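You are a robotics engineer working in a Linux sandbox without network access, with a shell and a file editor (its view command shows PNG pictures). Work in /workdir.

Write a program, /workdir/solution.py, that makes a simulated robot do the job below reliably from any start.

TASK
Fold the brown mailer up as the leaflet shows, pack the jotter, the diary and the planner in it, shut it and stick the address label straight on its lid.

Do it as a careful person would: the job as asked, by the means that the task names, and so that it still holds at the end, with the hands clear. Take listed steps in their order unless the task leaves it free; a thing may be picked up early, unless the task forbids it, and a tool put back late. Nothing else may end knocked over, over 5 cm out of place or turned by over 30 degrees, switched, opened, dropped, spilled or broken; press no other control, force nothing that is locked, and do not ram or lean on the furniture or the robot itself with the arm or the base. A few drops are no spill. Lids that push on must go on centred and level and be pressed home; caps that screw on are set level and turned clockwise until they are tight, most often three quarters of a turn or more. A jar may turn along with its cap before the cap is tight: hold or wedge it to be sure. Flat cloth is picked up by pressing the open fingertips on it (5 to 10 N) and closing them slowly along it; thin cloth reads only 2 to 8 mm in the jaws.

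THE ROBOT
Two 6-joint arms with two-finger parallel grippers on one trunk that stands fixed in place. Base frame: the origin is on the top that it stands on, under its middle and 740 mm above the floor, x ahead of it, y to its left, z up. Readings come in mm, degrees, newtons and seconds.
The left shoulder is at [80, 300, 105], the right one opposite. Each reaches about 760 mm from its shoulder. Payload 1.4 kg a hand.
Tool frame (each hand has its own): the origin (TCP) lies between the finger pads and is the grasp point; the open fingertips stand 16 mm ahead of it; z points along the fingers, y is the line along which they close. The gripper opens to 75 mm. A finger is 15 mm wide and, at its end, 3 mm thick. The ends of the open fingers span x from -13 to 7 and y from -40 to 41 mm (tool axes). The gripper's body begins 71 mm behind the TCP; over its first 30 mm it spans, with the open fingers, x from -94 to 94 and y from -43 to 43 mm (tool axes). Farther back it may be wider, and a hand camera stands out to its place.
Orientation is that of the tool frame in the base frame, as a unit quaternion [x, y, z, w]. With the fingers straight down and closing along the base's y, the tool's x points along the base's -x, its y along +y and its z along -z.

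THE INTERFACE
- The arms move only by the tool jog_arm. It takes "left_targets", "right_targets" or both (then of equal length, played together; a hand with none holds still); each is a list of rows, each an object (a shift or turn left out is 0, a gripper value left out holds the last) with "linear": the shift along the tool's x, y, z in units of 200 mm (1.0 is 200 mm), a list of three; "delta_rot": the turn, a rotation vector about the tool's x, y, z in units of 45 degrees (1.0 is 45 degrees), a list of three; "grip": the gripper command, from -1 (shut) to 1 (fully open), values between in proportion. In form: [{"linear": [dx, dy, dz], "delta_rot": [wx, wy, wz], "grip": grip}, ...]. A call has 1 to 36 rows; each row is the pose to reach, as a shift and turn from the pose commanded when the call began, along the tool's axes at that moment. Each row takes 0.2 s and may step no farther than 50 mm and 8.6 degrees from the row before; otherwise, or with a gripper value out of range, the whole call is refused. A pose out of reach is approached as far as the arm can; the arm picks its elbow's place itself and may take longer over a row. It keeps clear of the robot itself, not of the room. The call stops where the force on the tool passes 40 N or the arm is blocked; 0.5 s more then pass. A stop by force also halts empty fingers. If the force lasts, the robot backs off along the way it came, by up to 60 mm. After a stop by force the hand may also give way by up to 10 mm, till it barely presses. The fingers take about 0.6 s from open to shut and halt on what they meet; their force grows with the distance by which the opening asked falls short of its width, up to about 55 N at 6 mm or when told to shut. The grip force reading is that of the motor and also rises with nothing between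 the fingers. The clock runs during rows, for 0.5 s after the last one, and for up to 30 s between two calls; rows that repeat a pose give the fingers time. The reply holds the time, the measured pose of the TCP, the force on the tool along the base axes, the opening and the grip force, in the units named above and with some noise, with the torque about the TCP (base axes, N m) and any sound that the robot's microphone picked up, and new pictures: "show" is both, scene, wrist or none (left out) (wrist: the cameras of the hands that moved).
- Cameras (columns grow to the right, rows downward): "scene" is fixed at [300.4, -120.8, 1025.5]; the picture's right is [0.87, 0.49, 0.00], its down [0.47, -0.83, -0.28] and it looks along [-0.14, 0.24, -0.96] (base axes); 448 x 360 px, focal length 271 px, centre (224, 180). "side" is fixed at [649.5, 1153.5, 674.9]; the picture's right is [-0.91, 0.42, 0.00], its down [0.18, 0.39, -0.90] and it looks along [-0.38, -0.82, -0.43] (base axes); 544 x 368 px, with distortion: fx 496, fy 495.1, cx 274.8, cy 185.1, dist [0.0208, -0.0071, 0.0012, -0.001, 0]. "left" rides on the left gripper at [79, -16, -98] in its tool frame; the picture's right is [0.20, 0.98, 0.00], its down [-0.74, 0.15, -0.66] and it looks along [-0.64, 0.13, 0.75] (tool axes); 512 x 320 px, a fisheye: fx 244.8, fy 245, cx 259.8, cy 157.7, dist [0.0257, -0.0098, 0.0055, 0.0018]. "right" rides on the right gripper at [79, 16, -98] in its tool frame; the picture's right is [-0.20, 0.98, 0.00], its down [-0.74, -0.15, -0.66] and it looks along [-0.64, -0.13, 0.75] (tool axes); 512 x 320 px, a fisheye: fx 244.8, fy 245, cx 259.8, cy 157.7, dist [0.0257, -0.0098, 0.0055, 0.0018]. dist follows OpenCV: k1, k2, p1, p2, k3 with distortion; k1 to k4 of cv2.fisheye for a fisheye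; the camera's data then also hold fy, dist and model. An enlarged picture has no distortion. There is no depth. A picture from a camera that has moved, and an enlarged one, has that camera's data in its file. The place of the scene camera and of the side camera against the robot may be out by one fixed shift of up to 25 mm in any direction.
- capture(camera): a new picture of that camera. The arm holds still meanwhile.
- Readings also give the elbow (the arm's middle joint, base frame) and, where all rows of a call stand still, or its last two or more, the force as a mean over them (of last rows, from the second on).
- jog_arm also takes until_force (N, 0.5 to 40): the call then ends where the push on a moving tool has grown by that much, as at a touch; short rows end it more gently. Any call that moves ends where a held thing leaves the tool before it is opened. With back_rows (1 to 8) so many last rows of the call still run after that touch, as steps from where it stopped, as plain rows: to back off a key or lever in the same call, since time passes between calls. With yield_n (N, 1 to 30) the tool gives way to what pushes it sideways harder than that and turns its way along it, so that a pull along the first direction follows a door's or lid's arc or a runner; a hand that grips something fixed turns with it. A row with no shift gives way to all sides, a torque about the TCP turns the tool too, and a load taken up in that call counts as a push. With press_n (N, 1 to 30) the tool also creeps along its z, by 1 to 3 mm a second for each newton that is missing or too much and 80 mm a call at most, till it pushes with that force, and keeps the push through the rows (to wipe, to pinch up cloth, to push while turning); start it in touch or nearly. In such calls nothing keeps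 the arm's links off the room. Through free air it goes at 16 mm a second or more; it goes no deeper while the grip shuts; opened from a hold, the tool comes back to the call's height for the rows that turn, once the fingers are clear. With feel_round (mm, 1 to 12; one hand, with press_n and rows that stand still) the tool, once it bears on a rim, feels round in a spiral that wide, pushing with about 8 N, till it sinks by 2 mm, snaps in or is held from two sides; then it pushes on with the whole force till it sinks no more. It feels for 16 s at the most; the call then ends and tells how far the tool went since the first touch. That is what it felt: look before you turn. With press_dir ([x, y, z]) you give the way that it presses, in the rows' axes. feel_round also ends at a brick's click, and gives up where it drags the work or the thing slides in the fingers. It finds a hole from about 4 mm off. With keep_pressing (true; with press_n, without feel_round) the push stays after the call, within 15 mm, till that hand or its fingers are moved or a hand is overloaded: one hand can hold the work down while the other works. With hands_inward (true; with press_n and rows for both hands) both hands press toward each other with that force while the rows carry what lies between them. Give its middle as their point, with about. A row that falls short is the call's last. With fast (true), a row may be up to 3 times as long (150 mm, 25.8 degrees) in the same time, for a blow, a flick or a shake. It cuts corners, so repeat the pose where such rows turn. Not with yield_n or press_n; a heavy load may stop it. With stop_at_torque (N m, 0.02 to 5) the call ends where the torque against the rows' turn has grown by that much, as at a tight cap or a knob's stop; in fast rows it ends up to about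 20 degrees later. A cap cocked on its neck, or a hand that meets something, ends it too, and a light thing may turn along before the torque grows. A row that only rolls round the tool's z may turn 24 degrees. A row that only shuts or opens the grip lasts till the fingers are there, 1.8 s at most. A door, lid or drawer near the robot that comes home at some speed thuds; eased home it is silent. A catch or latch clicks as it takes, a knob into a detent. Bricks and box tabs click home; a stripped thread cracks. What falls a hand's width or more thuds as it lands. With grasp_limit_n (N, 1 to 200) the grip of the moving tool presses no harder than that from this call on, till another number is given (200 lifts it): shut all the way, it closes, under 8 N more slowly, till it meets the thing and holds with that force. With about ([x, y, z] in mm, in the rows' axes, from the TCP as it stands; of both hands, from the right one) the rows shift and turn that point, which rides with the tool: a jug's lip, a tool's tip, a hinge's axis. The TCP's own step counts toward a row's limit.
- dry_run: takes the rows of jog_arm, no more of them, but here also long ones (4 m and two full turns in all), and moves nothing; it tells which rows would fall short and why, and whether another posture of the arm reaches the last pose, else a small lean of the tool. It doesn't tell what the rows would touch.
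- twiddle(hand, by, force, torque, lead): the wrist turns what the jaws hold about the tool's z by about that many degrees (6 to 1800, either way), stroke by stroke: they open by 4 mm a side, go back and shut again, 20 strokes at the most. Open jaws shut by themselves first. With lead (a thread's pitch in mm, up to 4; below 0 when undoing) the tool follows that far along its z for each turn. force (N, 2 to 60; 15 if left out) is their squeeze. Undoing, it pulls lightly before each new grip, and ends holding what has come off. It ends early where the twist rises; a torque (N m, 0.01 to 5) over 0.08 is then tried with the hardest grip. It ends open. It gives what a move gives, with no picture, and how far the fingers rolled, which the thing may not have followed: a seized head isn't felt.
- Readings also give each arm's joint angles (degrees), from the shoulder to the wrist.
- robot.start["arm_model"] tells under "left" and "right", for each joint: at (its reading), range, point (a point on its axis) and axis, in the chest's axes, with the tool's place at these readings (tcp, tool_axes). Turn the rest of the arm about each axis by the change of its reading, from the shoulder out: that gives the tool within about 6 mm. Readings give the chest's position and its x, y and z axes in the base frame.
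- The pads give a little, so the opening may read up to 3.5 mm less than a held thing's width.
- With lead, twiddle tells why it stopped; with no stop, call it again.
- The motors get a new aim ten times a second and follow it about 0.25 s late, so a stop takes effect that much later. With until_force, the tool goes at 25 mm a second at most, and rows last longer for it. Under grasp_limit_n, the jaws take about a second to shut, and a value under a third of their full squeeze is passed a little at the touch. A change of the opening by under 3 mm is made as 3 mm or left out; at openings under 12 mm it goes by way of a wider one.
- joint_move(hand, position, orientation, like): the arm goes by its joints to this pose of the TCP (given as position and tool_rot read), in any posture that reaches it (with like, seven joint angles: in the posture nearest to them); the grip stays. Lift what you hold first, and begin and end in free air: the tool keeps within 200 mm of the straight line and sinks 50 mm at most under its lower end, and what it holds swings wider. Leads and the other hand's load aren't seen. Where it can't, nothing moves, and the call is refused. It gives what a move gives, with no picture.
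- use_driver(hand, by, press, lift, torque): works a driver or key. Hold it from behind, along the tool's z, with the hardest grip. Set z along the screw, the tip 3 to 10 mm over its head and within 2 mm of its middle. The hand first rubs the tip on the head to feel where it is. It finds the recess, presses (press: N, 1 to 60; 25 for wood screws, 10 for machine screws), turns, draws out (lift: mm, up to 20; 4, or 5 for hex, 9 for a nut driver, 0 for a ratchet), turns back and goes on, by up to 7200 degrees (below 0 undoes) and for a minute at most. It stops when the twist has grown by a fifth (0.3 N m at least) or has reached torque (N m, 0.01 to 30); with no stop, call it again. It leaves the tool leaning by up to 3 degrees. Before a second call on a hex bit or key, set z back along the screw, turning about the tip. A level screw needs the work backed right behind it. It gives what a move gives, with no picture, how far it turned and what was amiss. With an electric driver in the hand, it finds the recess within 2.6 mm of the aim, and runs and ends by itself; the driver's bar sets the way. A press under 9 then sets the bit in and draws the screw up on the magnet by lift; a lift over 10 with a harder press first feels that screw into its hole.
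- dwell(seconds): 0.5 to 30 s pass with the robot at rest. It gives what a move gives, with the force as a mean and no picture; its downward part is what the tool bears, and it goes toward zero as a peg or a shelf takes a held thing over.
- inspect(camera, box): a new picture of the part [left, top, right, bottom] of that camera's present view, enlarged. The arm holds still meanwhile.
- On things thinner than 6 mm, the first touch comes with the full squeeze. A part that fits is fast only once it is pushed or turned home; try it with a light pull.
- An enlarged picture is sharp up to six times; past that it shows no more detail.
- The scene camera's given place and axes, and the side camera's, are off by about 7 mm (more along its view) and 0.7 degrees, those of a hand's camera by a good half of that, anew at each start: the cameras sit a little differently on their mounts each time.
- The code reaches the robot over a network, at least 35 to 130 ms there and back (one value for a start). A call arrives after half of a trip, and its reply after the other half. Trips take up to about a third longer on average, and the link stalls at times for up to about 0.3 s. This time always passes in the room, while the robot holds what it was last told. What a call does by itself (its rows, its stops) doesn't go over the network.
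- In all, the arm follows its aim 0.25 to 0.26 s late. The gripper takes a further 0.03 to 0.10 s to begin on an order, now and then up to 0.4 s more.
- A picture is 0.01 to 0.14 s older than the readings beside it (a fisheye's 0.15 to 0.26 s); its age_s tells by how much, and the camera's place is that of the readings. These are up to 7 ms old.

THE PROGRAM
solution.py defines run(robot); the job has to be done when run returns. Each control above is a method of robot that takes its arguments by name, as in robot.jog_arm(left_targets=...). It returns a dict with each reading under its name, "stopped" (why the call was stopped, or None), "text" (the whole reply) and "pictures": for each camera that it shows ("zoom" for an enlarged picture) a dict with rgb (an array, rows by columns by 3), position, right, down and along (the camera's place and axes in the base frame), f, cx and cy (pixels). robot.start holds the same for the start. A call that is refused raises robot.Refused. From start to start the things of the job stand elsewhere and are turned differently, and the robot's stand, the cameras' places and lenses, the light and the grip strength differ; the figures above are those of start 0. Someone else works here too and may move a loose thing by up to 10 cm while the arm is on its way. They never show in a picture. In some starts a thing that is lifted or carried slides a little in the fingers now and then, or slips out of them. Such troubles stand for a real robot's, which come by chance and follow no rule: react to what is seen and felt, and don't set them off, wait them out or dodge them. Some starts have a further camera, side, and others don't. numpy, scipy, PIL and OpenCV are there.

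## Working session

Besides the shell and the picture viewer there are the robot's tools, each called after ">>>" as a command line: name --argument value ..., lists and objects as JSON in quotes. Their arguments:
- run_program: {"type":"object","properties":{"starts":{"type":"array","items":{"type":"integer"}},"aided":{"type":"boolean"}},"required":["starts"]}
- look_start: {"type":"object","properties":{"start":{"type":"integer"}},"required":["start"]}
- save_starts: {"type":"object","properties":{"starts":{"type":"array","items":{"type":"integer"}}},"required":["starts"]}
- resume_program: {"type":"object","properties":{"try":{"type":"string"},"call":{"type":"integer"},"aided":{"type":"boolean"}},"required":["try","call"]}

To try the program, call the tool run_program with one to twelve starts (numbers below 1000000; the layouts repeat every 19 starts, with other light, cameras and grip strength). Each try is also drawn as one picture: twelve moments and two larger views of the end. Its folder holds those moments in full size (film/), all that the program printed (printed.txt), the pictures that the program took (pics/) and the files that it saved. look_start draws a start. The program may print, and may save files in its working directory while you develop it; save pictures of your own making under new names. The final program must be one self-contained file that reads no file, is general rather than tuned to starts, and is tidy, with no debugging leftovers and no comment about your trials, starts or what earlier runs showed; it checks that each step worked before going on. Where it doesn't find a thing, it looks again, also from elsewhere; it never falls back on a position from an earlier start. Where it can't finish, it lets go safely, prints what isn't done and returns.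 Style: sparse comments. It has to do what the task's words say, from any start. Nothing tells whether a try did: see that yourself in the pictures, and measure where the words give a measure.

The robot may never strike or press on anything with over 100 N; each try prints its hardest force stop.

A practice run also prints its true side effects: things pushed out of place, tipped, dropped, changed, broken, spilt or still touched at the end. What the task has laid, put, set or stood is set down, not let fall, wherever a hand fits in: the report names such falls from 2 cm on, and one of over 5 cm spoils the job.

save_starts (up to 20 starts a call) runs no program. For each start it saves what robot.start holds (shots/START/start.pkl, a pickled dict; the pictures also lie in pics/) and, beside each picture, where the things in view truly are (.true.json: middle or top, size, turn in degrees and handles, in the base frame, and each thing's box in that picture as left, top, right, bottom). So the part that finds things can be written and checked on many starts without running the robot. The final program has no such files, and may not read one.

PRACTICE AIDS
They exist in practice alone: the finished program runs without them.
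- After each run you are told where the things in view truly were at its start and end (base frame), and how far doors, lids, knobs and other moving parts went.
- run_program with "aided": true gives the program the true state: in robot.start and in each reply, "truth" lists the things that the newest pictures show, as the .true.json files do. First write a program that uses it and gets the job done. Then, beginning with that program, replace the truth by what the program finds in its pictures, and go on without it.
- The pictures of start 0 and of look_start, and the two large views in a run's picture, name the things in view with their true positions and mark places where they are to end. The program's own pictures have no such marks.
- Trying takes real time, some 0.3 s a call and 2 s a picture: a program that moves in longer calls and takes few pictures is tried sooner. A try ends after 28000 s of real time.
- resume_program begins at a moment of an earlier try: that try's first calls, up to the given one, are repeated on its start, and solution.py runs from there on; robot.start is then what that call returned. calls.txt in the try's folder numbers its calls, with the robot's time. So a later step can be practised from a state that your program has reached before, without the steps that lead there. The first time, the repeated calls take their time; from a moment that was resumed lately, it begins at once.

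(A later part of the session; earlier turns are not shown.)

```bash
cd /workdir && cat src/match.py src/fit.py src/camera.py src/mailer.py
```

```text
BOOK = vec(54, 85, 16)
BOOK_BALLS = np.array([(x, y, 8, 12) for x in (-17, 17) for y in (-32, 0, 32)], float)
COVERS = {'jotter': (-0.35, 0.32), 'diary': (0.36, 0.30), 'planner': (0.35, -0.23)}
SPINE = (0.1, -0.4)
LABEL = (-40, 40, -29, 29)
FEEDER = (-103, 14, -59, 59)


def match(view, image, plane, inner, outer, reach, yaws, step, holes):
    """The pose in the plane at which the image is highest in the inner rectangle over the rest of the outer ones."""
    def grid(half):
        t = np.arange(-math.ceil(half / step), math.ceil(half / step) + 1) * float(step)
        return np.stack([*np.meshgrid(t, t, indexing='ij'), np.zeros((len(t), len(t)))], -1)

    def cover(P, x0, x1, y0, y1):
        depth = np.minimum(np.minimum(P[..., 0] - x0, x1 - P[..., 0]), np.minimum(P[..., 1] - y0, y1 - P[..., 1]))
        return np.clip(depth / step + 0.5, 0, 1).astype(np.float32)

    def mean(mask):
        visible = cv2.matchTemplate(seen, mask, cv2.TM_CCORR)
        return cv2.matchTemplate(values, mask, cv2.TM_CCORR) / np.maximum(visible, 1), visible / mask.sum()

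    near, places = grid(1.3 * np.abs(outer).max()), grid(reach)
    uv = view.project(apply(plane, grid(near.max() + places.max())))
    seen = view.sample(view.clear, uv)
    values = cv2.morphologyEx(view.sample(np.float32(image), uv), cv2.MORPH_CLOSE, np.ones((int(holes / step) | 1,) * 2)) * seen
    best = -9, None
    for yaw in yaws:
        P = near @ rot(EZ, yaw)
        mask = cover(P, *inner)
        (high, a), (low, b) = mean(mask), mean(np.max([cover(P, *r) for r in outer], 0) - mask)
        score = np.where((a > 0.65) & (b > 0.4), high - low, -9)
        at = np.unravel_index(score.argmax(), score.shape)
        if score[at] > best[0]:
            best = score[at], plane @ flat_pose(*places[at][:2], yaw)
    return best


def likeness(view, tint):
    along = view.tint @ np.float32(unit(tint))
    across = np.abs(view.tint @ np.float32(unit(tint)[::-1] * (1, -1)))
    return np.clip(np.minimum((along - 0.18) / 0.12, (0.45 * along - across) / 0.05), 0, 1)


def spot_book(view, name, near, reach, least, others=()):
    """The book's pose within reach of the given one, or None."""
    covers = [likeness(view, COVERS[name])]
    if name == 'diary':  # its orange differs from the card only in strength, which depends on the light
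        covers = [covers[0] * np.clip((view.tint[..., 0] - floor) / 0.08, 0, 1) for floor in (0.24, 0.4)]
    spine, top = 0.7 * likeness(view, SPINE), pose((0, 0, 13))
    for T in others:
        corners = view.project(apply(T @ top, [(-30, -46, 0), (30, -46, 0), (30, 46, 0), (-30, 46, 0)]))
        cv2.fillConvexPoly(spine, np.clip(corners, -5e3, 5e3).astype(np.int32), 0)
    T = near @ top
    for reach, yaws, step in ((reach, range(0, 180, 10), 4), (8, range(-10, 11, 2), 1.5)):
        score, T = max((match(view, np.maximum(cover, spine), T, (-27, 27, -43, 43), [(-35, 35, -51, 51)], reach, yaws, step, 30)
                        for cover in covers), key=lambda found: found[0])
        spot_book.score = score
        if score < 0.3:
            return None
    return T @ inv(top) if score > least else None


def spot_label(view, near, reach, turn, outer, contrast):
    """The white label, on its feeder or on whatever else is darker."""
    T = near
    for reach, yaws, step in ((reach, range(-turn, turn + 1, 6), 4), (8, range(-6, 7), 1)):
        score, T = match(view, view.light, T, LABEL, outer + [(-46, 46, -35, 35)], reach, yaws, step, 10)
        spot_label.score = score
        if score < contrast:
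            return None
        outer = []
    return T
def silhouette(view, C, M, folds, shrink):
    """The mailer as the camera at C would see it, in a picture made so many times smaller."""
    h, w = view.card.shape
    image = np.zeros((h, w), np.uint8)
    for name, T in panel_poses(M, folds).items():
        uv = np.clip(view.project(apply(T, CORNERS[name]), C), -2e3, 2e3)
        cv2.fillPoly(image, [np.round(uv * 16).astype(np.int32)], 255, cv2.LINE_AA, 4)
    return reduced(image, shrink).astype(np.float32) / 255


def reduced(image, shrink):
    return cv2.resize(image, None, fx=1 / shrink, fy=1 / shrink, interpolation=cv2.INTER_AREA)


def align(view, state, n, blurs=(20, 10, 4)):
    """Lays the silhouette on the brown in the picture. state(u) gives camera, mailer and folds for n unit errors."""
    u = np.zeros(n)
    for blur in blurs:
        shrink = max(2, blur // 2)
        card, clear = reduced(view.card, shrink), reduced(view.clear, shrink)

        def errors(u):
            image = (silhouette(view, *state(u), shrink) - card) * clear
            return np.r_[cv2.GaussianBlur(image, (0, 0), blur / shrink).ravel() * shrink / 8, 0.5 * u]

        u = descend(errors, u, 8, 0.05 + blur / 100)
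    return u


def descend(errors, u, rounds, step):
    e = errors(u)
    for _ in range(rounds):
        J = np.column_stack([(errors(u + d) - e) / step for d in step * np.eye(len(u))])
        move = -np.linalg.solve(J.T @ J, J.T @ e)
        trials = [(errors(u + k * move), k) for k in (0.5, 1, 2)]
        better, k = min(trials, key=lambda t: t[0] @ t[0])
        if better @ better >= e @ e:
            break
        u, e = u + k * move, better
        if np.abs(k * move).max() < 0.02:
            break
    return u


def misfit(view, M, folds):
    """The share of the mailer's silhouette on which picture and model disagree."""
    model, clear = silhouette(view, view.T, M, folds, 2), reduced(view.clear, 2)
    near = cv2.dilate(model, np.ones((21, 21)))
    return ((np.abs(model - reduced(view.card, 2)) * near * clear).sum() + 300) / ((model * clear).sum() + 300)


def first_card(poses, eye, P):
    """How far beyond each point the ray from the eye first meets card: below 0 in front of it, inf for none."""
    rays = P - eye
    length = np.linalg.norm(rays, axis=1)
    nearest = np.full(len(P), np.inf)
    for name, T in poses.items():
        e, d = apply(inv(T), eye), rays @ T[:3, :3]
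        t = (CARD / 2 - e[2]) / np.where(np.abs(d[:, 2]) < 1e-6, 1e-6, d[:, 2])
        hit = inside(PANELS[name][3], e + t[:, None] * d) & (t > 0)
        nearest = np.where(hit, np.minimum(nearest, (t - 1) * length), nearest)
    return nearest


class Edges:
    """The mailer's outline against what is not card, as expected in a view and as found there."""

    def __init__(self, view, C, M, folds, reach):
        self.view, eye, poses = view, C[:3, 3], panel_poses(M, folds)
        local, owner, P, N, along = [], [], [], [], []
        for i, (name, T) in enumerate(poses.items()):
            points, normals, _ = RIMS[name]
            e = apply(inv(T), eye)
            points = points + np.outer((((e - points) * normals).sum(1) > 0) != (e[2] > CARD / 2), CARD * EZ)
            local.append(points)
            owner += [i] * len(points)
            P.append(apply(T, points))
            N.append(normals @ T[:3, :3].T)
            along.append(np.cross(normals, EZ) @ T[:3, :3].T)
        local, owner, P, N, along = np.vstack(local), np.array(owner), np.vstack(P), np.vstack(N), np.vstack(along)
        out = np.cross(along, P - eye)
        out *= (np.sign((out * N).sum(1)) / np.linalg.norm(out, axis=1))[:, None]
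        keep = np.isinf(first_card(poses, eye, P + 2.5 * out)) & np.isinf(first_card(poses, eye, P + 6 * out))
        keep &= np.isfinite(first_card(poses, eye, P - 5 * out))
        uv = view.project(P, C)
        n = view.project(P + along, C) - uv
        n = n[:, ::-1] * (1, -1) / (np.linalg.norm(n, axis=1)[:, None] + 1e-9)
        scale = ((view.project(P + out, C) - uv) * n).sum(1)
        n *= np.sign(scale)[:, None]
        keep &= view.sample(view.clear, uv[:, None] + np.array([-4, 0, 4])[:, None] * n[:, None]).min(1) > 0.9
        self.expected, t = int(keep.sum()), np.arange(-reach - 2, reach + 2.1, 0.5)
        line = uv[:, None] + t[:, None] * n[:, None]
        brown = np.clip(view.sample(view.brown, line), -0.2, 1.3)
        drop, t = (brown[:, :-8] - brown[:, 8:]) * (view.sample(view.clear, line[:, 4:-4]) > 0.9), t[4:-4]
        at = (drop * (1 - 0.3 * (t / reach) ** 2)).argmax(1)
        peak = drop[np.arange(len(at)), at]
        weight = np.maximum(drop - 0.6 * peak[:, None], 0) * (np.abs(t - t[at, None]) < 3) + 1e-9
        keep &= peak > 0.35
        self.found = (uv + ((weight * t).sum(1) / weight.sum(1))[:, None] * n)[keep]
        self.local, self.owner, self.normals, self.scale = local[keep], owner[keep], n[keep], np.abs(scale[keep])

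    def errors(self, C, poses):
        """In pixels."""
        T = np.array(list(poses.values()))[self.owner]
        P = np.einsum('nij,nj->ni', T[:, :3, :3], self.local) + T[:, :3, 3]
        return ((self.view.project(P, C) - self.found) * self.normals).sum(1)


def tamed(e, scale):
    return np.sign(e) * scale * np.sqrt(np.log1p((e / scale) ** 2))


def refine(view, state, u, reaches=(8, 4, 3)):
    for reach in reaches:
        edges = Edges(view, *state(u), reach)

        def errors(u):
            C, M, folds = state(u)
            return np.r_[tamed(edges.errors(C, panel_poses(M, folds)), reach / 4) / 2, u]

        u = descend(errors, u, 5, 0.002)
    C, M, folds = state(u)
    edges.good = int((np.abs(edges.errors(C, panel_poses(M, folds))) < 1.3).sum())
    return u, edges


def nudged(T, u):
    return pose(T[:3, 3] + u[:3], from_rotvec(u[3:]) @ T[:3, :3])


def fit_mailer(view, M, folds, slack, loose):
    """The misfit, pose and folds of the mailer in a picture. slack (six figures) and loose (by crease) tell how far they may be out."""
    spread, start = np.r_[slack, list(loose.values())], np.array([folds.get(name, 0.0) for name in loose])
    axes = np.eye(len(spread))

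    def state(u):
        d = u * spread
        return view.T, M @ pose(d[:3], from_rotvec(d[3:6])), {**folds, **dict(zip(loose, start + d[6:]))}

    def aligned(u, which, blurs):
        return u + align(view, lambda v: state(u + v @ axes[which]), len(axes[which]), blurs) @ axes[which]

    if slack[0] > 20:
        guesses = [aligned(turn * axes[5], [0, 1, 5], (40, 20, 8)) for turn in (0, -1.5, 1.5)]
        guesses = [min(guesses, key=lambda u: misfit(view, *state(u)[1:]))]
    else:
        guesses = [0 * spread, aligned(0 * spread, [0, 1, 5], (8, 4))]
    guesses += [aligned(guesses[-1] + turn * axes[6:7].sum(0), spread > 4, (8, 4)) for turn in (0, -1.5, 1.5)[:3 if spread[6:].max(initial=0) > 4 else 1]]
    fits = [state(refine(view, state, u)[0])[1:] for u in guesses]
    return min(((misfit(view, *fit), *fit) for fit in fits), key=lambda fit: fit[0])
def log_colour(rgb):
    """Red over green, green over blue, and brightness, all as logarithms."""
    f = np.log(cv2.GaussianBlur(np.asarray(rgb, np.float32), (0, 0), 0.8) + 8)
    return np.dstack([f[..., 0] - f[..., 1], f[..., 1] - f[..., 2], f[..., 1]])


def colour_cast(rgb):
    tints = log_colour(rgb)[..., :2].reshape(-1, 2)
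    grey = np.zeros(2)
    for reach in (0.16, 0.1, 0.06):
        grey = np.median(tints[np.linalg.norm(tints - grey, axis=1) < reach], 0)
    return grey


class View:
    """A picture with its camera. T takes camera axes (right, down, along) to the base frame."""

    def __init__(self, pic, grey=(0, 0)):
        self.rgb = np.asarray(pic['rgb'])
        axes = np.column_stack([pic['right'], pic['down'], pic['along']])
        self.T = self.given = pose(pic['position'], Rot.from_matrix(axes).as_matrix())
        self.f = vec(pic['f'], pic.get('fy', pic['f']))
        self.c = vec(pic['cx'], pic['cy']) - 0.5
        self.model, self.dist = pic.get('model'), pic.get('dist')
        colour = log_colour(self.rgb)
        self.tint, self.light = colour[..., :2] - np.float32(grey), np.ascontiguousarray(colour[..., 2])
        self.brown = self.tint @ np.float32(BROWN / (BROWN @ BROWN))
        astray = np.abs(self.tint @ np.float32(unit(BROWN[::-1] * (1, -1))))
        self.card = np.clip(np.minimum((self.brown - 0.35) / 0.35, (0.11 - astray) / 0.04), 0, 1)
        self.clear = (self.rgb.max(2) > 14).astype(np.float32)

    def project(self, P, T=None):
        p = apply(inv(self.T if T is None else T), P)
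        x, y, z = p[..., 0], p[..., 1], p[..., 2]
        if self.model == 'fisheye':
            r = np.hypot(x, y) + 1e-9
            a = np.minimum(np.arctan2(r, z), 1.6)
            k = a * (1 + sum(d * a ** (2 * i + 2) for i, d in enumerate(self.dist))) / r
            u, v = k * x, k * y
        else:
            u, v = x / np.maximum(z, 1), y / np.maximum(z, 1)
        return np.stack([u, v], -1) * self.f + self.c

    def sample(self, image, uv):
        uv = np.clip(uv, -1e4, 1e4).astype(np.float32)
        flat = uv.reshape(-1, uv.shape[-2], 2)
        return cv2.remap(image, flat[..., 0], flat[..., 1], cv2.INTER_LINEAR).reshape(uv.shape[:-1] + image.shape[2:])

    def hide(self, balls):
        """Marks what lies behind the balls as not seen."""
        turn = np.linspace(0, 2 * math.pi, 12, endpoint=False)[:, None]
        for *centre, r in balls:
            ray = centre - self.T[:3, 3]
            if ray @ self.T[:3, 2] > r:
                a = unit(np.cross(ray, self.T[:3, 0]))
                ring = centre + r * (np.cos(turn) * a + np.sin(turn) * np.cross(unit(ray), a))
                cv2.fillConvexPoly(self.clear, np.clip(self.project(ring), -5e3, 5e3).round().astype(np.int32), 0)
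CARD = 3.0
BROWN = vec(0.16, 0.22)


def mirrored(half):
    return half + [(x, -y) for x, y in half[::-1]]


def mailer_panels():
    """Each panel: its parent, its crease (a point, and the axis that folds it in) and its outline on the flat blank."""
    notch = [(124 - 11 * math.cos(a), 11 * math.sin(a)) for a in np.radians([15, 45, 70, 90])]
    round_end = [(-275 - 22 * math.sin(a), 60.3 + 22 * math.cos(a)) for a in np.radians([90, 68, 45, 22, 0])]
    wing = [(-126.5, 87.5), (-128, 96), (-132, 105), (-139, 114.5), (-149, 124), (-162, 134.5), (-176, 143),
            (-212, 143), (-232, 87.5)]
    ear = [(62, 95), (122, 95), (119.5, 125), (105.5, 149.5), (65.5, 149.5), (62, 146)]
    inner = [(56.2, 169.8), (53.3, 233), (42, 233), (41, 235.7), (22, 235.7), (21, 233)]
    inner += [(-x, y) for x, y in inner[::-1]]
    panels = {
        'base': (None, None, None, mirrored([(-59, 98), (59, 98)])),
        'front': ('base', (59, 0), -EY, mirrored(notch + [(124, 95), (59, 95)])),
        'back': ('base', (-59, 0), EY, mirrored([(-124, 95), (-59, 95)])),
        'lid': ('back', (-124, 0), EY, mirrored([(-239, 87.5), (-124, 87.5)])),
        'tuck': ('lid', (-239, 0), EY, mirrored(round_end + [(-239, 82.3)])),
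    }
    for s, tag in ((1, '+'), (-1, '-')):
        for name, parent, y, outline in (
                ('front ear', 'front', 95, ear),
                ('back ear', 'back', 95, [(-x, y) for x, y in ear]),
                ('wing', 'lid', 87.5, wing),
                ('outer', 'base', 98, [(-60.5, 98), (60.5, 98), (60.5, 163.3), (-60.5, 163.3)]),
                ('top', 'outer' + tag, 163.3, [(-56.5, 163.3), (56.5, 163.3), (56.5, 169.8), (-56.5, 169.8)]),
                ('inner', 'top' + tag, 169.8, inner)):
            panels[name + tag] = (parent, (0, s * y), s * EX, [(u, s * v) for u, v in outline])
    return panels


PANELS = mailer_panels()


def panel_poses(M, folds):
    """Where each panel's flat coordinates lie, for the mailer's pose M and the creases' angles."""
    out = {}
    for name, (parent, point, axis, _) in PANELS.items():
        out[name] = M if parent is None else out[parent] @ hinge(vec(*point, CARD / 2), axis, folds.get(name, 0.0))
    return out


def inside(outline, P):
    """Which of the points lie within the outline."""
    hit = np.zeros(P.shape[:-1], bool)
    for (x0, y0), (x1, y1) in zip(outline, outline[1:] + outline[:1]):
        if y0 != y1:
            hit ^= ((y0 > P[..., 1]) != (y1 > P[..., 1])) & (P[..., 0] < x0 + (P[..., 1] - y0) * (x1 - x0) / (y1 - y0))
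    return hit


def rim(name, spacing):
    """Points along a panel's outline, with outward normals."""
    outline = np.array(PANELS[name][3], float)
    after = np.roll(outline, -1, 0)
    turn = np.sign(np.sum(outline[:, 0] * after[:, 1] - outline[:, 1] * after[:, 0]))
    points, normals = [], []
    for a, b in zip(outline, after):
        length = np.linalg.norm(b - a)
        n = max(1, round(length / spacing))
        for t in (np.arange(n) + 0.5) / n:
            points.append([*(a + t * (b - a)), 0])
            normals.append(turn * vec(b[1] - a[1], a[0] - b[0], 0) / length)
    return np.array(points), np.array(normals)


def cut_edges(name):
    """The part of a panel's rim that is cut, not creased."""
    points, normals = rim(name, 5)
    cut = np.ones(len(points), bool)
    for other, (parent, _, axis, outline) in PANELS.items():
        if name == parent or other == PANELS[name][0]:
            cut &= ~inside(outline, points + normals)
    return points, normals, cut


RIMS = {name: cut_edges(name) for name in PANELS}
CORNERS = {name: np.array([(*p, CARD / 2) for p in stepped_outline]) for name, stepped_outline in
           ((name, [a + t * (b - a) for a, b in zip(np.array(p[3], float), np.roll(p[3], -1, 0))
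                    for t in np.arange(0, 1, 1 / math.ceil(np.linalg.norm(b - a) / 30))]) for name, p in PANELS.items())}


def crease_frame(M, folds, name):
    """On the crease: x leads from the parent out into the unfolded panel, y is the way it folds, z runs along."""
    parent, point, axis, _ = PANELS[name]
    return panel_poses(M, folds)[parent] @ pose((*point, CARD / 2), np.column_stack([np.cross(EZ, axis), EZ, axis]))
```

```bash
cd /workdir && cat src/eyes.py src/main.py devlib.py fp.py; sed -n 1,145p src/dev2.py
```

```text
ARM_ERRORS = np.array([1, 1.5, 1.5, 2, 3, 4, 7, 7, 5, 0.5, 0.8, 3, 3, 7, 0.4, 0.4, 0.4])
SCENE_ERRORS = vec(15, 15, 18, 0.7, 0.7, 0.7)


class Eyes:
    def __init__(self, rig):
        self.rig, pictures = rig, rig.start['pictures']
        self.grey = {name: colour_cast(pic['rgb']) for name, pic in pictures.items()}
        self.wide, self.scene_fix = View(pictures['scene']), np.eye(4)
        self.cameras = {arm: inv(arm.shown) @ View(pictures[arm.side]).T for arm in rig.arms}
        self.fixed = np.vstack([[(0, 0, 10, 58)], [(0, 0, z, 38) for z in range(30, 800, 35)], *rig.columns.values()])

    def scene(self, points=None, border=25, margin=8):
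        """The scene camera's picture, enlarged around the points."""
        if points is None:
            pic = self.rig.call('capture', camera='scene')['pictures']['scene']
        else:
            uv = self.wide.project(points, self.scene_fix @ self.wide.T)
            size = vec(*self.wide.card.shape[::-1])
            half = size * np.clip(((np.ptp(uv, axis=0) + border * self.wide.f / 500) / size).max(), 1 / 6, 1) / 2
            centre = np.clip((uv.min(0) + uv.max(0)) / 2, half, size - half)
            box = np.r_[centre - half, centre + half].round().astype(int).tolist()
            pic = self.rig.call('inspect', camera='scene', box=box)['pictures']['zoom']
        view = View(pic, self.grey['scene'])
        view.T = self.scene_fix @ view.given
        view.hide(np.vstack([self.fixed] + [arm.balls() + (0, 0, 0, margin) for arm in self.rig.arms]))
        return view

    def hand(self, arm):
        view = View(self.rig.call('capture', camera=arm.side)['pictures'][arm.side], self.grey[arm.side])
        view.arm, view.q, view.T = arm, arm.q, self.camera(arm, arm.q)
        own = moved(arm.T, hand_balls(arm.side, arm.opening)[:26]) + (0, 0, 0, 3)
        view.hide(np.vstack([self.fixed, own, arm.other.balls() + (0, 0, 0, 8)]))
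        return view

    def camera(self, arm, q):
        return arm.forward(q) @ self.cameras[arm] @ arm.mount

    def postures(self, arm, point, slants, scatter, above=(0, 0), aside=0):
        """Free postures in which the hand camera sees the point, so many degrees off the picture's middle."""
        random = np.random.default_rng(0)
        angles = random.uniform((0, slants[0], 0, 200, -scatter, -scatter), (360, slants[1], 360, 400, scatter, scatter), (20000, 6))
        C = np.tile(np.eye(4), (len(angles), 1, 1))
        C[:, :3, :3] = Rot.from_euler('ZYZ', angles[:, :3], degrees=True).as_matrix() @ DOWN
        C[:, :3, 3] = point + np.c_[angles[:, 4:], np.zeros(len(C))] - angles[:, 3:4] * C[:, :3, 2]
        off = random.uniform((-aside, above[0]), (aside, above[1]), (len(C), 2))
        C[:, :3, :3] = C[:, :3, :3] @ Rot.from_euler('YX', -off, degrees=True).as_matrix()
        T = C @ inv(self.cameras[arm])
        q, margin = arm.solve(T)
        q = q[(margin > 8) & (T[:, 2, 3] > 70) & (T[:, 2, 2] < 0) & (T[:, 0, 3] > 170) & (C[:, 2, 3] > 130)][:400]
        return q[arm.clearance(q, self.rig.solids()) > 38] if len(q) else q

    def peer(self, arm, points, slants=(0, 55), aside=45):
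        """The hand camera's pictures of these places."""
        for point in points:
            for q in sorted(self.postures(arm, point, slants, 0, (12, 22), aside), key=lambda q: np.linalg.norm((q - arm.q) * arm.SPEED))[:3]:
                try:
                    arm.travel(arm.forward(q), 75)
                except Trouble:
                    continue
                yield self.hand(arm)
                break

    def viewpoints(self, arm, point, count):
        """Poses, as unlike as may be, from which the hand camera looks down at the blank."""
        q = self.postures(arm, point, (0, 65), 70)
        picked = [arm.q]
        for _ in range(min(count, len(q))):
            picked.append(q[np.linalg.norm((q[:, None] - picked) * (2, 1, 1, 1, 1, 0.5), axis=2).min(1).argmax()])
        todo, at = picked[1:], arm.q
        while todo:
            at = todo.pop(int(np.argmin([np.linalg.norm((p - at) * arm.SPEED) for p in todo])))
            yield arm.forward(at)

    def adjust(self, M, scene, sights, u):
        """Fits the errors of both arms and of the cameras so that all pictures of the flat blank agree."""
        def take(u):
            for arm, p in zip(self.rig.arms, u[:34].reshape(2, -1) * ARM_ERRORS):
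                arm.offsets, arm.mount = p[:6], pose(p[11:14], from_rotvec(p[14:]))
                arm.place = pose(arm.kin.foot + p[6:9], from_rotvec((*p[9:11], 0))) @ pose(-arm.kin.foot)
            self.scene_fix = nudged(scene.view.given, u[34:40] * SCENE_ERRORS) @ inv(scene.view.given)
            return M @ flat_pose(*u[40:] * self.freedom)

        def errors(u):
            poses = dict.fromkeys(PANELS, take(u))
            parts = [e.errors(self.camera(e.view.arm, e.view.q), poses) for e in sights]
            return np.concatenate([tamed(e, 2) / 5 for e in parts]
                                  + [tamed(scene.errors(self.scene_fix @ scene.view.given, poses), 1) / 1.5, u])

        u = descend(errors, u, 12, 0.002)
        return u, take(u)

    freedom = vec(50, 50, 10)

    def table_edge(self, views):
        """Where, ahead of the robot, all pictures show a straight border in the table's plane."""
        xs, ys = np.arange(280.0, 480.0), np.arange(-250.0, 500.0, 5)
        best = []
        for slant in np.linspace(-0.024, 0.024, 9):
            grid = np.stack(np.broadcast_arrays(xs[:, None] + slant * (ys - 100), ys, 0.0), -1)
            score = np.zeros(len(xs) - 4)
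            for view in views:
                uv = view.project(grid)
                light, seen = view.sample(view.light, uv), view.sample(view.clear * (view.card < 0.3), uv) > 0.9
                step = np.clip(light[4:] - light[:-4], -0.15, 0.15) * (seen[4:] & seen[:-4])
                score += np.abs(step.reshape(len(score), -1, 10).sum(2)).sum(1)
            best.append(((score - np.median(score)).max(), xs[score.argmax() + 2]))
        return max(best)[1]
def run(robot):
    job = Job(robot)
    todo = job.plan()
    try:
        for part, steps in list(todo.items()):
            for step in steps:
                job.attempt(*step)
            del todo[part]
        print('The mailer is folded, packed, shut and labelled.')
    except Exception as trouble:
        print(f'Stopped: {trouble}. Not done: {", ".join(todo)}.')
        job.free(job.right)
        job.free(job.left)
import json,pickle,glob,sys,os
from PIL import Image
for _f in ("base","kin","model","solids","mailer","camera","fit","match","arm","eyes","job","dev","dev2"): exec(open(f'/workdir/src/{_f}.py').read())
def load(f):
    f=f[:-4] if f.endswith('.png') else f
    c=json.load(open(f+'.json')); c['rgb']=np.array(Image.open(f+'.png').convert('RGB')); return View(c)
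def save(im,f='v/a.png'): Image.fromarray(im).save(f)
def tile(ims,cols):
    h=max(i.shape[0] for i in ims); w=max(i.shape[1] for i in ims)
    out=np.zeros((h*((len(ims)+cols-1)//cols),w*cols,3),'u1')
    for k,i in enumerate(ims): out[k//cols*h:k//cols*h+i.shape[0],k%cols*w:k%cols*w+i.shape[1]]=i if i.ndim==3 else i[...,None]
    return out
def truth0(i):
    T={}
    for f in glob.glob(f'/workdir/shots/{i}/pics/*.true.json'):
        for t in json.load(open(f))['things']: T.setdefault(t['name'],t)
    return T
def true_M(i):
    T=truth0(i); c=np.array(T['brown mailer']['centre'][:2]); return pose((*c,0),rot(EZ,T['brown mailer']['yaw']-90))
np.set_printoptions(precision=1,suppress=True,linewidth=200)
def overlay(v,C,M,folds,edges=None,k=1):
    im=(v.rgb*(0.6+0.4*v.clear[...,None])).astype('u1'); im=cv2.resize(im,None,fx=k,fy=k,interpolation=cv2.INTER_CUBIC)
    for n,T in panel_poses(M,folds).items():
        cv2.polylines(im,[np.round(((np.clip(v.project(apply(T,CORNERS[n]),C),-2e3,2e3)+.5)*k-.5)*16).astype('i4')],True,(0,255,255),1,cv2.LINE_AA,4)
    if edges is not None:
        for a,b in (edges.found+.5)*k: cv2.circle(im,(int(a),int(b)),1,(255,0,0),-1)
    return im
def job_at(run, stage):
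    """A job restored from a checkpoint, with no robot."""
    d=(glob.glob(f'/workdir/runs/{run}') or sorted(glob.glob(f'/workdir/runs/{run}*')))[-1]; saved,first,shots=pickle.load(open(d+'/ck.pkl','rb'))
    for p in first['pictures'].values(): p['rgb']=cv2.imdecode(p['rgb'],1)
    class R: start=first; say=print
    j=DevJob(R()); j.restore(saved[stage][1]); j.shots=shots; j.dir=d
    return j
def why(j, arm, G, opening=None, skip=()):
    """margin, and the nearest things"""
    q,m=arm.solve(G); b=arm.balls(q,opening); S=j.solids()
    names=['pole','polefoot','rear','tall','table','low','feeder']+list(j.books)+list(PANELS)
    g=dict(zip(names,solid_gaps(S,b))); g['own']=ball_gap(b[:-16],j.columns[arm.side]); g['other']=ball_gap(b,arm.other.balls())
    return round(float(m)), [(k,round(float(v))) for k,v in sorted(g.items(),key=lambda t:t[1]) if k not in skip][:4]

def part(b): return ['tip','fin','fin','wedge','fin2','wedge','wedge'][b%7] if b<14 else 'body%d'%((b-14)//4) if b<26 else ['m1','m2','m3','stalk','stalk','cam'][b-26] if b<32 else 'up' if b<38 else 'fore' if b<45 else ['link3','wrist','swing'][b-45]
def pairs(a,b,n=4):
    d=np.linalg.norm(a[:,None,:3]-b[None,:,:3],axis=-1)-a[:,None,3]-b[None,:,3]; out={}
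    for k in np.argsort(d.ravel())[:200]:
        i,j=np.unravel_index(k,d.shape); out.setdefault((part(i),part(j)),round(d[i,j]))
    return list(out.items())[:n]
def read_balls(j,arm,r):
    arm.read(r); return np.vstack([moved(arm.shown,hand_balls(arm.side,arm.opening)),link_balls(arm.kin,arm.q)])
def pics(run,kind='zoom'):
    """log index -> picture file"""
    d=sorted(glob.glob(f'/workdir/runs/{run}'))[-1]; saved,_,shots=pickle.load(open(d+'/ck.pkl','rb')); L=pickle.load(open(d+'/log.pkl','rb')); off=saved[min(saved)][0]
    fs=sorted([f for f in glob.glob(d+'/pics/*.png') if not os.path.basename(f).startswith('000')],key=lambda z:int(os.path.basename(z).split('_')[0]))
    calls=[i for i,l in enumerate(L) if l[0] in('inspect','capture')]
    return {i+off:f for i,f in zip(calls,fs[len(fs)-len(calls):])}
def near(P,n): return P[min(P,key=lambda k:(abs(k-n),k))]
def img(f): return np.array(Image.open(f).convert('RGB'))
# builds the list of looks with truth: lookset(runs) -> dicts with view
def lookset(*runs):
    out=[]
    for run in runs:
      for d in sorted(glob.glob(f'/workdir/runs/{run}*')):
        if not os.path.exists(d+'/ck.pkl'): continue
        saved,_,shots=pickle.load(open(d+'/ck.pkl','rb')); L=pickle.load(open(d+'/log.pkl','rb'))
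        off=saved[min(saved)][0]
        zs=[(z,json.load(open(z[:-4]+'.json'))) for z in sorted(glob.glob(d+'/pics/*zoom.png'),key=lambda z:int(os.path.basename(z).split('_')[0]))]
        calls=[i for i,l in enumerate(L) if l[0]=='inspect']; zs=zs[len(zs)-len(calls):]
        for s in shots:
            i=s['n']-off-1
            if i not in calls: continue
            z,c=zs[calls.index(i)]
            if abs(c['cx']-L[i][2]['pictures']['zoom']['cx'])>.2: print('mismatch',d,s['n']); continue
            out.append({**s,'file':z,'run':os.path.basename(d)})
    return out
def view_of(s):
    c=json.load(open(s['file'][:-4]+'.json')); c['rgb']=np.array(Image.open(s['file']).convert('RGB')); v=View(c,s['grey']); v.T=s['T']
    v.clear=np.unpackbits(s['clear'])[:v.card.size].reshape(v.card.shape).astype('f4'); return v
"""fp.py RUN from to [cols] [width]: the pictures of a final run between these calls"""
import sys,glob,os
import numpy as np,cv2
from PIL import Image
d='/workdir/runs/'+sys.argv[1]; a,b=int(sys.argv[2]),int(sys.argv[3]); cols=int(sys.argv[4]) if len(sys.argv)>4 else 4; W=int(sys.argv[5]) if len(sys.argv)>5 else 320
calls=[l.split() for l in open(d+'/calls.txt') if l[0].isdigit()]
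fs=sorted([f for f in glob.glob(d+'/pics/*.png') if not os.path.basename(f).startswith('000')],key=lambda z:int(os.path.basename(z).split('_')[0]))
cs=[c for c in calls if c[3] in('inspect','capture')]
ims=[]
for c,f in zip(cs,fs[len(fs)-len(cs):]):
    if a<=int(c[0])<=b:
        im=np.array(Image.open(f).convert('RGB')); im=cv2.resize(im,(W,int(W*im.shape[0]/im.shape[1])),interpolation=cv2.INTER_AREA)
        cv2.putText(im,f'{c[0]} {c[1]}',(4,14),0,0.45,(255,255,0),1); ims.append(im)
h=max(i.shape[0] for i in ims); out=np.zeros((h*((len(ims)+cols-1)//cols),W*cols,3),'u1')
for k,i in enumerate(ims): out[k//cols*h:k//cols*h+i.shape[0],k%cols*W:k%cols*W+W]=i
Image.fromarray(out).save('/workdir/v/a.png'); print(len(ims),out.shape)
import base64, traceback
TRUE_NAMES = {'front wall': 'front', 'back wall': 'back', 'lid': 'lid', 'tuck': 'tuck', 'lid tuck': 'tuck', 'tuck flap': 'tuck'}
for _w, _s in (('right', '+'), ('left', '-')):
    for _a, _b in (('front ear', 'front ear'), ('back ear', 'back ear'), ('outer wall', 'outer'), ('wall top', 'top'), ('inner wall', 'inner'), ('lid wing', 'wing')):
        TRUE_NAMES[f'{_w} {_a}'] = _b + _s


def true_state(truth, M0, folds0):
    folds, lines, centre, yaw = dict(folds0), [], None, None
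    for t in truth:
        n = t['name']
        if n == 'brown mailer':
            centre, yaw = np.array(t['centre']), t['yaw'] - 90
        elif n.startswith('brown mailer') and 'now' in t:
            k = TRUE_NAMES.get(n[13:]) or ('tuck' if 'tuck' in n else 'lid')
            folds[k] = t['now']
            lines.append((k, np.array(t['pivot']), np.array(t['axis'])))

    seen = [l[0] for l in lines]
    hidden = sorted({PANELS[k][0] for k in seen} | {PANELS[PANELS[k][0]][0] for k in seen if PANELS[k][0] != 'base'} - {'base'})
    hidden = [k for k in hidden if k not in seen and k != 'base']
    start = np.array([folds.get(k, 0.0) for k in hidden])

    def make(p):
        folds.update(zip(hidden, start + p[6:]))
        return pose(p[:3], from_rotvec(p[3:6]) @ M0[:3, :3])

    def errors(p):
        M = make(p)
        P = panel_poses(M, folds)
        out = [0.01 * (p[:3] - M0[:3, 3]), 0.01 * p[3:6], 0.03 * p[6:]]
        if centre is not None:
            out.append(apply(M, (0, 0, 1.5)) - centre)
        for k, pivot, axis in lines:
            parent, point, a, _ = PANELS[k]
            a = P[parent][:3, :3] @ a
            out += [np.cross(apply(P[parent], (*point, 1.5)) - pivot, a), 80 * (a - axis)]
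        return np.concatenate(out)
    fit = least_squares(errors, np.r_[M0[:3, 3], np.full(3 + len(hidden), 0.01)], loss='soft_l1')
    return make(fit.x), folds, seen + hidden



def brief(folds, names=None):
    return ' '.join(f"{''.join(w[0] for w in k.split())}{k[-1] if k[-1] in '+-' else ''}={v:.0f}".replace('t=', 'tk=') for k, v in folds.items() if abs(v) > 2 and (names is None or k in names))


def where(M):
    tilt = rotvec(level(M)[:3, :3].T @ M[:3, :3])
    return f'({M[0, 3]:.0f},{M[1, 3]:.0f},{M[2, 3]:.0f}) {wrap(yaw_of(M)):.0f} t{tilt[0]:.0f},{tilt[1]:.0f}'


class DevJob(Job):
    def __init__(self, robot):
        self.say, self.shots, self.gauge = robot.say, [], np.eye(4)
        super().__init__(robot)

    def note(self, *a):
        self.say('#', *a)

    def call(self, name, **kw):
        r = super().call(name, **kw)
        if r.get('truth'):
            self.truth = r['truth']
        if name in ('jog_arm', 'joint_move'):
            extra = {k[:20]: str(v)[:90] for k, v in r.items() if not k.startswith(('left_', 'right_', 'stops so', 'stopped in', 'chest', 'text', 'truth', 'pictures', 'clock', 'left joints', 'right joints')) and v}
            for h in self.arms:
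                if h.side + '_targets' in kw or kw.get('hand') == h.side:
                    self.say('!' if extra else h.side[0], r['clock'], np.round(h.T[:3, 3]).astype(int), 'e', np.round(h.T[:3, 3] - h.goal[:3, 3]).astype(int), round(gap(h.T, h.goal)[1]), 'F', np.round(h.force).astype(int), 'o', h.opening, extra or '')
        return r

    def thing(self, name):
        return next((t for t in getattr(self, 'truth', ()) if t['name'] == name), None)

    def survey(self):
        super().survey()
        t = self.thing('brown mailer')
        if t:
            self.gauge = self.M @ inv(flat_pose(*t['centre'][:2], t['yaw'] - 90))
        self.note('gauge', where(self.gauge))

    def book_error(self, name, T):
        t = self.thing(name)
        return t and T is not None and where(inv(self.gauge @ flat_pose(*t['centre'][:2], t['yaw'])) @ T)

    def label_error(self):
        t = self.thing('address label')
        return t and where(inv(self.gauge @ flat_pose(*t['centre'][:2], t['yaw'] - 90, 75)) @ self.label)

    def look(self, *free, **kw):
        before = self.M, dict(self.folds)
        super().look(*free, **kw)
        if not hasattr(self, 'truth') or not self.thing('brown mailer'):
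            return self.note('look', self.robot.n + OFFSET + 1, 'is', where(self.M), misfit(self.view, self.M, self.folds) * 100)
        M, folds, names = true_state(self.truth, inv(self.gauge) @ self.M, self.folds)
        M, view = self.gauge @ M, self.view
        off = {k: self.folds.get(k, 0) - folds[k] for k in names if k in self.creases and 'ear' not in k and abs(self.folds.get(k, 0) - folds[k]) > 4}
        self.note('look', self.robot.n + OFFSET + 1, 'was', where(before[0]), 'is', where(M), brief(folds, names), f'| m{misfit(self.view, self.M, self.folds) * 100:.0f} err', where(inv(M) @ self.M), brief(off))
        self.shots.append(dict(n=self.robot.n + OFFSET + 1, stage=self.stage, T=view.T, clear=np.packbits(view.clear > .5), grey=self.eyes.grey['scene'], before=before, M=M, folds=dict(folds), names=names, free=free, tilted=kw.get('tilted'), got=(self.M, dict(self.folds))))

    KEEP = ('offsets', 'place', 'mount', 'told', 'goal', 'load', 'bears', 'shown', 'q', 'opening', 'force')

    def state(self):
        own = {k: v for k, v in self.__dict__.items() if k not in ('robot', 'start', 'left', 'right', 'arms', 'eyes', 'say', 'view', 'shots', 'reply', 'truth', 'feet')}
        return pickle.dumps((own, [{k: getattr(a, k) for k in self.KEEP} for a in self.arms], self.eyes.scene_fix))

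    def restore(self, data):
        own, arms, self.eyes.scene_fix = pickle.loads(data)
        self.__dict__.update(own)
        for a, d in zip(self.arms, arms):
            a.__dict__.update(d)


def run(robot):
    rec = Recorder(robot)
    saved, job = {}, None
    if RESUME:
        rec.start = pickle.loads(base64.b64decode(FIRST))
        for p in rec.start['pictures'].values():
            p['rgb'] = cv2.imdecode(p['rgb'], 1)
    try:
        job = DevJob(rec)
        if RESUME:
            job.restore(base64.b64decode(RESUME))
        for i, (step, *args) in enumerate(sum(job.plan().values(), [])):
            if i < BEGIN:
                continue
            saved[i] = (rec.n + OFFSET, job.state())
            if i >= END:
                break
            job.stage = step.__name__ + str([a for a in args if not isinstance(a, Arm)] or '')
            rec.say('#### stage', i, job.stage, time.strftime('%H:%M:%S'))
            job.attempt(step, *args)
        else:
            saved[i + 1] = (rec.n + OFFSET, job.state())
    except Exception:
        rec.say('#', traceback.format_exc()[-500:], time.strftime('%H:%M:%S'))
        print('EXC')
        for arm in job.arms[::-1]:
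            job.free(arm)
    finally:
        first = {k: v for k, v in rec.start.items() if k != 'truth'}
        first['pictures'] = {c: {**p, 'rgb': cv2.imencode('.jpg', np.asarray(p['rgb']))[1]} for c, p in first['pictures'].items()}
        pickle.dump((saved, first, job.shots if job else []), open('ck.pkl', 'wb'))
        rec.close()
```

```bash
cd /workdir && cat src/arm.py; ls runs | tail -60 | tr '\n' ' '
```

```text
class Trouble(Exception):
    pass


class Arm:
    """Poses are the true ones: the motors' readings, corrected by the offsets that the hand camera has shown."""

    SPEED = vec(1, 1, 1, 0.6, 0.6, 0.4)

    def __init__(self, rig, side):
        self.rig, self.side = rig, side
        self.kin = Kinematics(rig.start['arm_model'][side], np.array(rig.start['chest position']))
        self.offsets, self.place, self.mount = np.zeros(6), np.eye(4), np.eye(4)
        self.load, self.bears = np.zeros((0, 4)), False
        self.read(rig.start)
        self.told, self.goal = self.shown, self.T

    def read(self, reply):
        s = self.side + '_'
        if s + 'position' in reply:
            self.shown = pose(reply[s + 'position'], Rot.from_quat(reply[s + 'tool_rot']).as_matrix())
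            self.q = self.kin.inverse(self.shown)[0]
            self.force, self.opening = np.array(reply[s + 'contact_force']), reply[s + 'opening']

    @property
    def T(self):
        return self.forward(self.q)

    @property
    def lag(self):
        return gap(self.T, self.goal)[0]

    def forward(self, q):
        return self.place @ self.kin.forward(q + self.offsets)

    def solve(self, G):
        """The motors' angles for a pose, and their margin to the limits (below 0: out of reach)."""
        q, stretch = self.kin.inverse(inv(self.place) @ np.asarray(G))
        q = q - self.offsets
        return q, np.minimum(stretch, np.minimum(q - self.kin.lo, self.kin.hi - q).min(-1))

    def balls(self, q=None, opening=None):
        q = self.q if q is None else q
        hand = np.vstack([hand_balls(self.side, self.opening if opening is None else opening), self.load])
        return np.concatenate([moved(self.forward(q), hand), link_balls(self.kin, q + self.offsets)], -2)

    def clearance(self, q, solids, opening=None, slim=0, alone=False):
        """The least distance from all else; the upper arm, whose place is well known, may count as slimmer."""
        balls, others = self.balls(q, opening), self.rig.columns[self.other.side]
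        balls[..., -16:-10, 3] -= slim
        others = others if alone else np.vstack([self.other.balls(), others])
        hand = moved(self.kin.forward(q), hand_balls(self.side, self.opening if opening is None else opening))
        joints, t = self.kin.skeleton(q)[..., :2, None, :], np.linspace(0, 0.6, 6)[:, None]
        upper = joints[..., 0, :, :] * (1 - t) + joints[..., 1, :, :] * t
        own = solid_gaps(self.rig.feet, np.concatenate([hand, balls[..., :-16, :]], -2)).min(-1)
        hand[..., -1, 3] += 11  # the robot keeps its camera farther from the upper arm
        own = np.minimum(own, ball_gap(hand, np.concatenate([upper, np.where(t, 43, 50) + 0 * upper[..., :1]], -1)))
        return np.minimum(np.minimum(solid_gaps(solids, balls).min(-1), own), ball_gap(balls, others) - 15)

    def follow(self, path, widths=None, hold=0, **how):
        """Plays a path of true poses."""
        q, margin = self.solve(path)
        if margin.min() < -12:
            raise Trouble(f'out of reach for the {self.side} arm')
        for _ in range(4):
            q[:, 3:] = np.clip(q, self.kin.lo + 3, self.kin.hi - 3)[:, 3:]
            near = self.forward(q)
            near[:, :3, 3] = np.array(path)[:, :3, 3]
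            q = self.solve(near)[0]
        todo = list(zip(self.kin.forward(np.clip(q, self.kin.lo + 2.5, self.kin.hi - 2.5)), widths or [None] * len(q)))
        todo += todo[-1:] * hold
        self.goal, misses = path[-1], 0
        while todo:
            todo = [(P, width) for (A, _), (B, width) in zip([(self.told, None)] + todo, todo) for P in stepped([A, B], 48, 8.3)]
            part, back = todo[:36], inv(self.told)
            rows = [{'linear': ((back @ P)[:3, 3] / 200).tolist(), 'delta_rot': (rotvec((back @ P)[:3, :3]) / 45).tolist(),
                     **jaws(width)} for P, width in part]
            reply = self.rig.call('jog_arm', **{self.side + '_targets': rows}, **how)
            why = reply['stopped'] or next((text for key, text in reply.items() if 'out of reach' in key), None)
            if not why:
                self.told, todo = part[-1][0], todo[36:]
                continue
            row = int((re.findall(r'row (\d+)', why) or [1])[0])
            self.told, todo, misses = self.shown, todo[row:], misses + 1
            if 'held thing left' in why and not self.bears:
                continue
            if reply['stopped'] or misses > 5 or np.max(gap(self.shown, part[row - 1][0])) > (15 if todo else 7):
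                self.goal = self.T
                raise Trouble(f'the {self.side} arm: {why}')

    def line(self, *goals, step=15, turn=6, width=None, hold=0, **how):
        path = stepped([self.goal, *goals], step, turn)
        self.follow(path, [width] * len(path), hold, **how)

    def back_along(self, path, most=99):
        reached = int(np.argmin([sum(gap(P, self.T)) for P in path]))
        self.follow(path[reached::-1][:most])

    def grip(self, width, hold=0, **how):
        for _ in range(3):
            if not self.rig.call('jog_arm', **{self.side + '_targets': [jaws(width)] * (1 + hold)}, **how)['stopped']:
                break
            self.told, self.goal = self.shown, self.T
        return self.opening

    def settle(self, within=1.5, times=3):
        for _ in range(times):
            d, a = gap(self.T, self.goal)
            if d < within and a < within:
                break
            self.told = self.shown
            self.follow([self.goal], hold=1)

    def route(self, q0, q1, solids, opening, berth):
        """A way through joint space that keeps its distance, by two trees grown toward each other."""
        ends = np.array([q0, q1])
        room = self.clearance(ends, solids, opening, 0.8 * berth) - 1

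        def length(a, b):
            return np.linalg.norm((a - b) * self.SPEED, axis=-1)

        def free(a, b):
            q = np.linspace(a, b, 2 + int(length(a, b) / 1.5))
            need = np.minimum(berth, (room + 0.8 * np.maximum(length(q[:, None], ends) - 2, 0)).min(-1))
            bad = self.clearance(q, solids, opening, 0.8 * berth) < need
            return q[:bad.argmax()] if bad.any() else q, not bad.any()

        way = [q0, q1] if free(q0, q1)[1] else None
        trees, random = ([[q0]], [[q1]]), self.rig.random
        for i in range(250):
            if way:
                break
            target = q0 + random.random() * (q1 - q0) + random.normal(size=6) * (8 + i / 10) / self.SPEED
            target = np.clip(target, self.kin.lo + 5, self.kin.hi - 5)
            branches = []
            for tree in trees[::1 if i % 2 else -1]:
                branch = tree[length(np.array([b[-1] for b in tree]), target).argmin()]
                part, reached = free(branch[-1], target)
                if len(part) < 3 and not reached:
                    break
                target = part[-1]
                tree.append(branch + [target])
                branches.append(tree[-1])
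            if len(branches) == 2 and reached:
                way = trees[0][-1] + trees[1][-1][-2::-1]
        if not way:
            return self.route(q0, q1, solids, opening, berth - 11) if berth > 11 else None
        for _ in range(3 if len(way) > 2 else 0):
            fine = np.vstack([np.linspace(a, b, 3, endpoint=False) for a, b in zip(way, way[1:])] + [way[-1]])[::-1]
            way, i = [fine[0]], 0
            while i < len(fine) - 1:
                i = next((j for j in range(len(fine) - 1, i + 1, -1) if free(fine[i], fine[j])[1]), i + 1)
                way.append(fine[i])
        return way if np.allclose(way[0], q0) else way[::-1]

    def travel(self, G, width=None):
        q1, margin = self.solve(G)
        if margin < 0:
            raise Trouble(f'out of reach for the {self.side} arm')
        if width is not None and abs(width - self.opening) > 4:
            self.grip(width)
        for berth in (25, 25, 38):
            self.told = self.shown
            way = self.route(self.q, q1, self.rig.solids(), self.opening, berth)
            if not way:
                continue
            path = [self.T]
            for a, b in zip(way, way[1:]):
                n = 2 + int(np.abs((b - a) * self.SPEED).max() / 2.5)
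                path += list(self.forward(a + (b - a) * np.sin(np.linspace(0, math.pi / 2, n)[1:, None]) ** 2))
            try:
                self.follow(path[1:])
                return self.settle(2.5, 2)
            except Trouble:
                self.back_along(path, 12)
        raise Trouble(f'no free way for the {self.side} arm')

    def eased(self, G, margin=7):
        """The pose, leaned outward about the TCP as far as the wrist needs."""
        for _ in range(3):
            over = self.solve(G)[0][3] - self.kin.hi[3] + margin
            if over > 0:
                across = unit(np.cross(G[:3, 3] - self.kin.foot, EZ))
                G = pose(G[:3, 3], rot(across, 0.8 * over) @ G[:3, :3])
        return G

    def withdraw(self, distance=50, width=None):
        self.line(self.eased(self.goal @ pose((0, 0, -distance))), width=width)


def jaws(width):
    return {} if width is None else {'grip': float(np.clip(width / 37.5 - 1, -1, 1))}


def stepped(poses, step, turn):
    path = []
    for A, B in zip(poses, poses[1:]):
        d, a = gap(A, B)
        n = max(1, math.ceil(d / step), math.ceil(a / turn))
        path += [blend(A, B, (i + 1) / n) for i in range(n)]
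    return path


class Rig:
    heard = ''

    def __init__(self, robot):
        self.robot, self.start, self.random = robot, robot.start, np.random.default_rng(0)
        self.left, self.right = self.arms = Arm(self, 'left'), Arm(self, 'right')
        self.left.other, self.right.other = self.right, self.left
        self.columns = {a.side: np.array([(*a.kin.foot[:2], z, 60) for z in (20, 60, 100)]) for a in self.arms}
        self.feet = [block(pose(a.kin.foot), (-37, 37), (-105, 105), 0, 64) for a in self.arms]

    def call(self, name, **arguments):
        try:
            reply = getattr(self.robot, name)(**arguments)
        except self.robot.Refused as refusal:
            reply = {**self.robot.dwell(seconds=0.5), 'stopped': str(refusal)}
        self.heard += reply.get('heard') or ''
        for arm in self.arms:
            arm.read(reply)
            if f'({arm.side} hand)' in (reply.get('stopped') or ''):
                arm.told = arm.shown
        return reply
075_start4 075_start7 075_start8 076_start7 077_start7 078_start15 078_start2 078_start4 079_start10 079_start11 079_start13 079_start14 079_start15 079_start16 079_start17 079_start2 079_start3 079_start5 079_start6 079_start9 080_start19 080_start20 080_start22 080_start23 080_start25 080_start26 080_start27 080_start29 080_start30 080_start31 080_start33 080_start37 081_start38 081_start40 081_start41 081_start43 081_start45 081_start46 081_start47 081_start48 081_start50 081_start51 081_start52 081_start56 082_start57 082_start58 082_start61 082_start63 082_start64 082_start66 082_start68 082_start69 082_start72 082_start73 082_start74 082_start75 083_start57 083_start61 083_start63 083_start72 
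```

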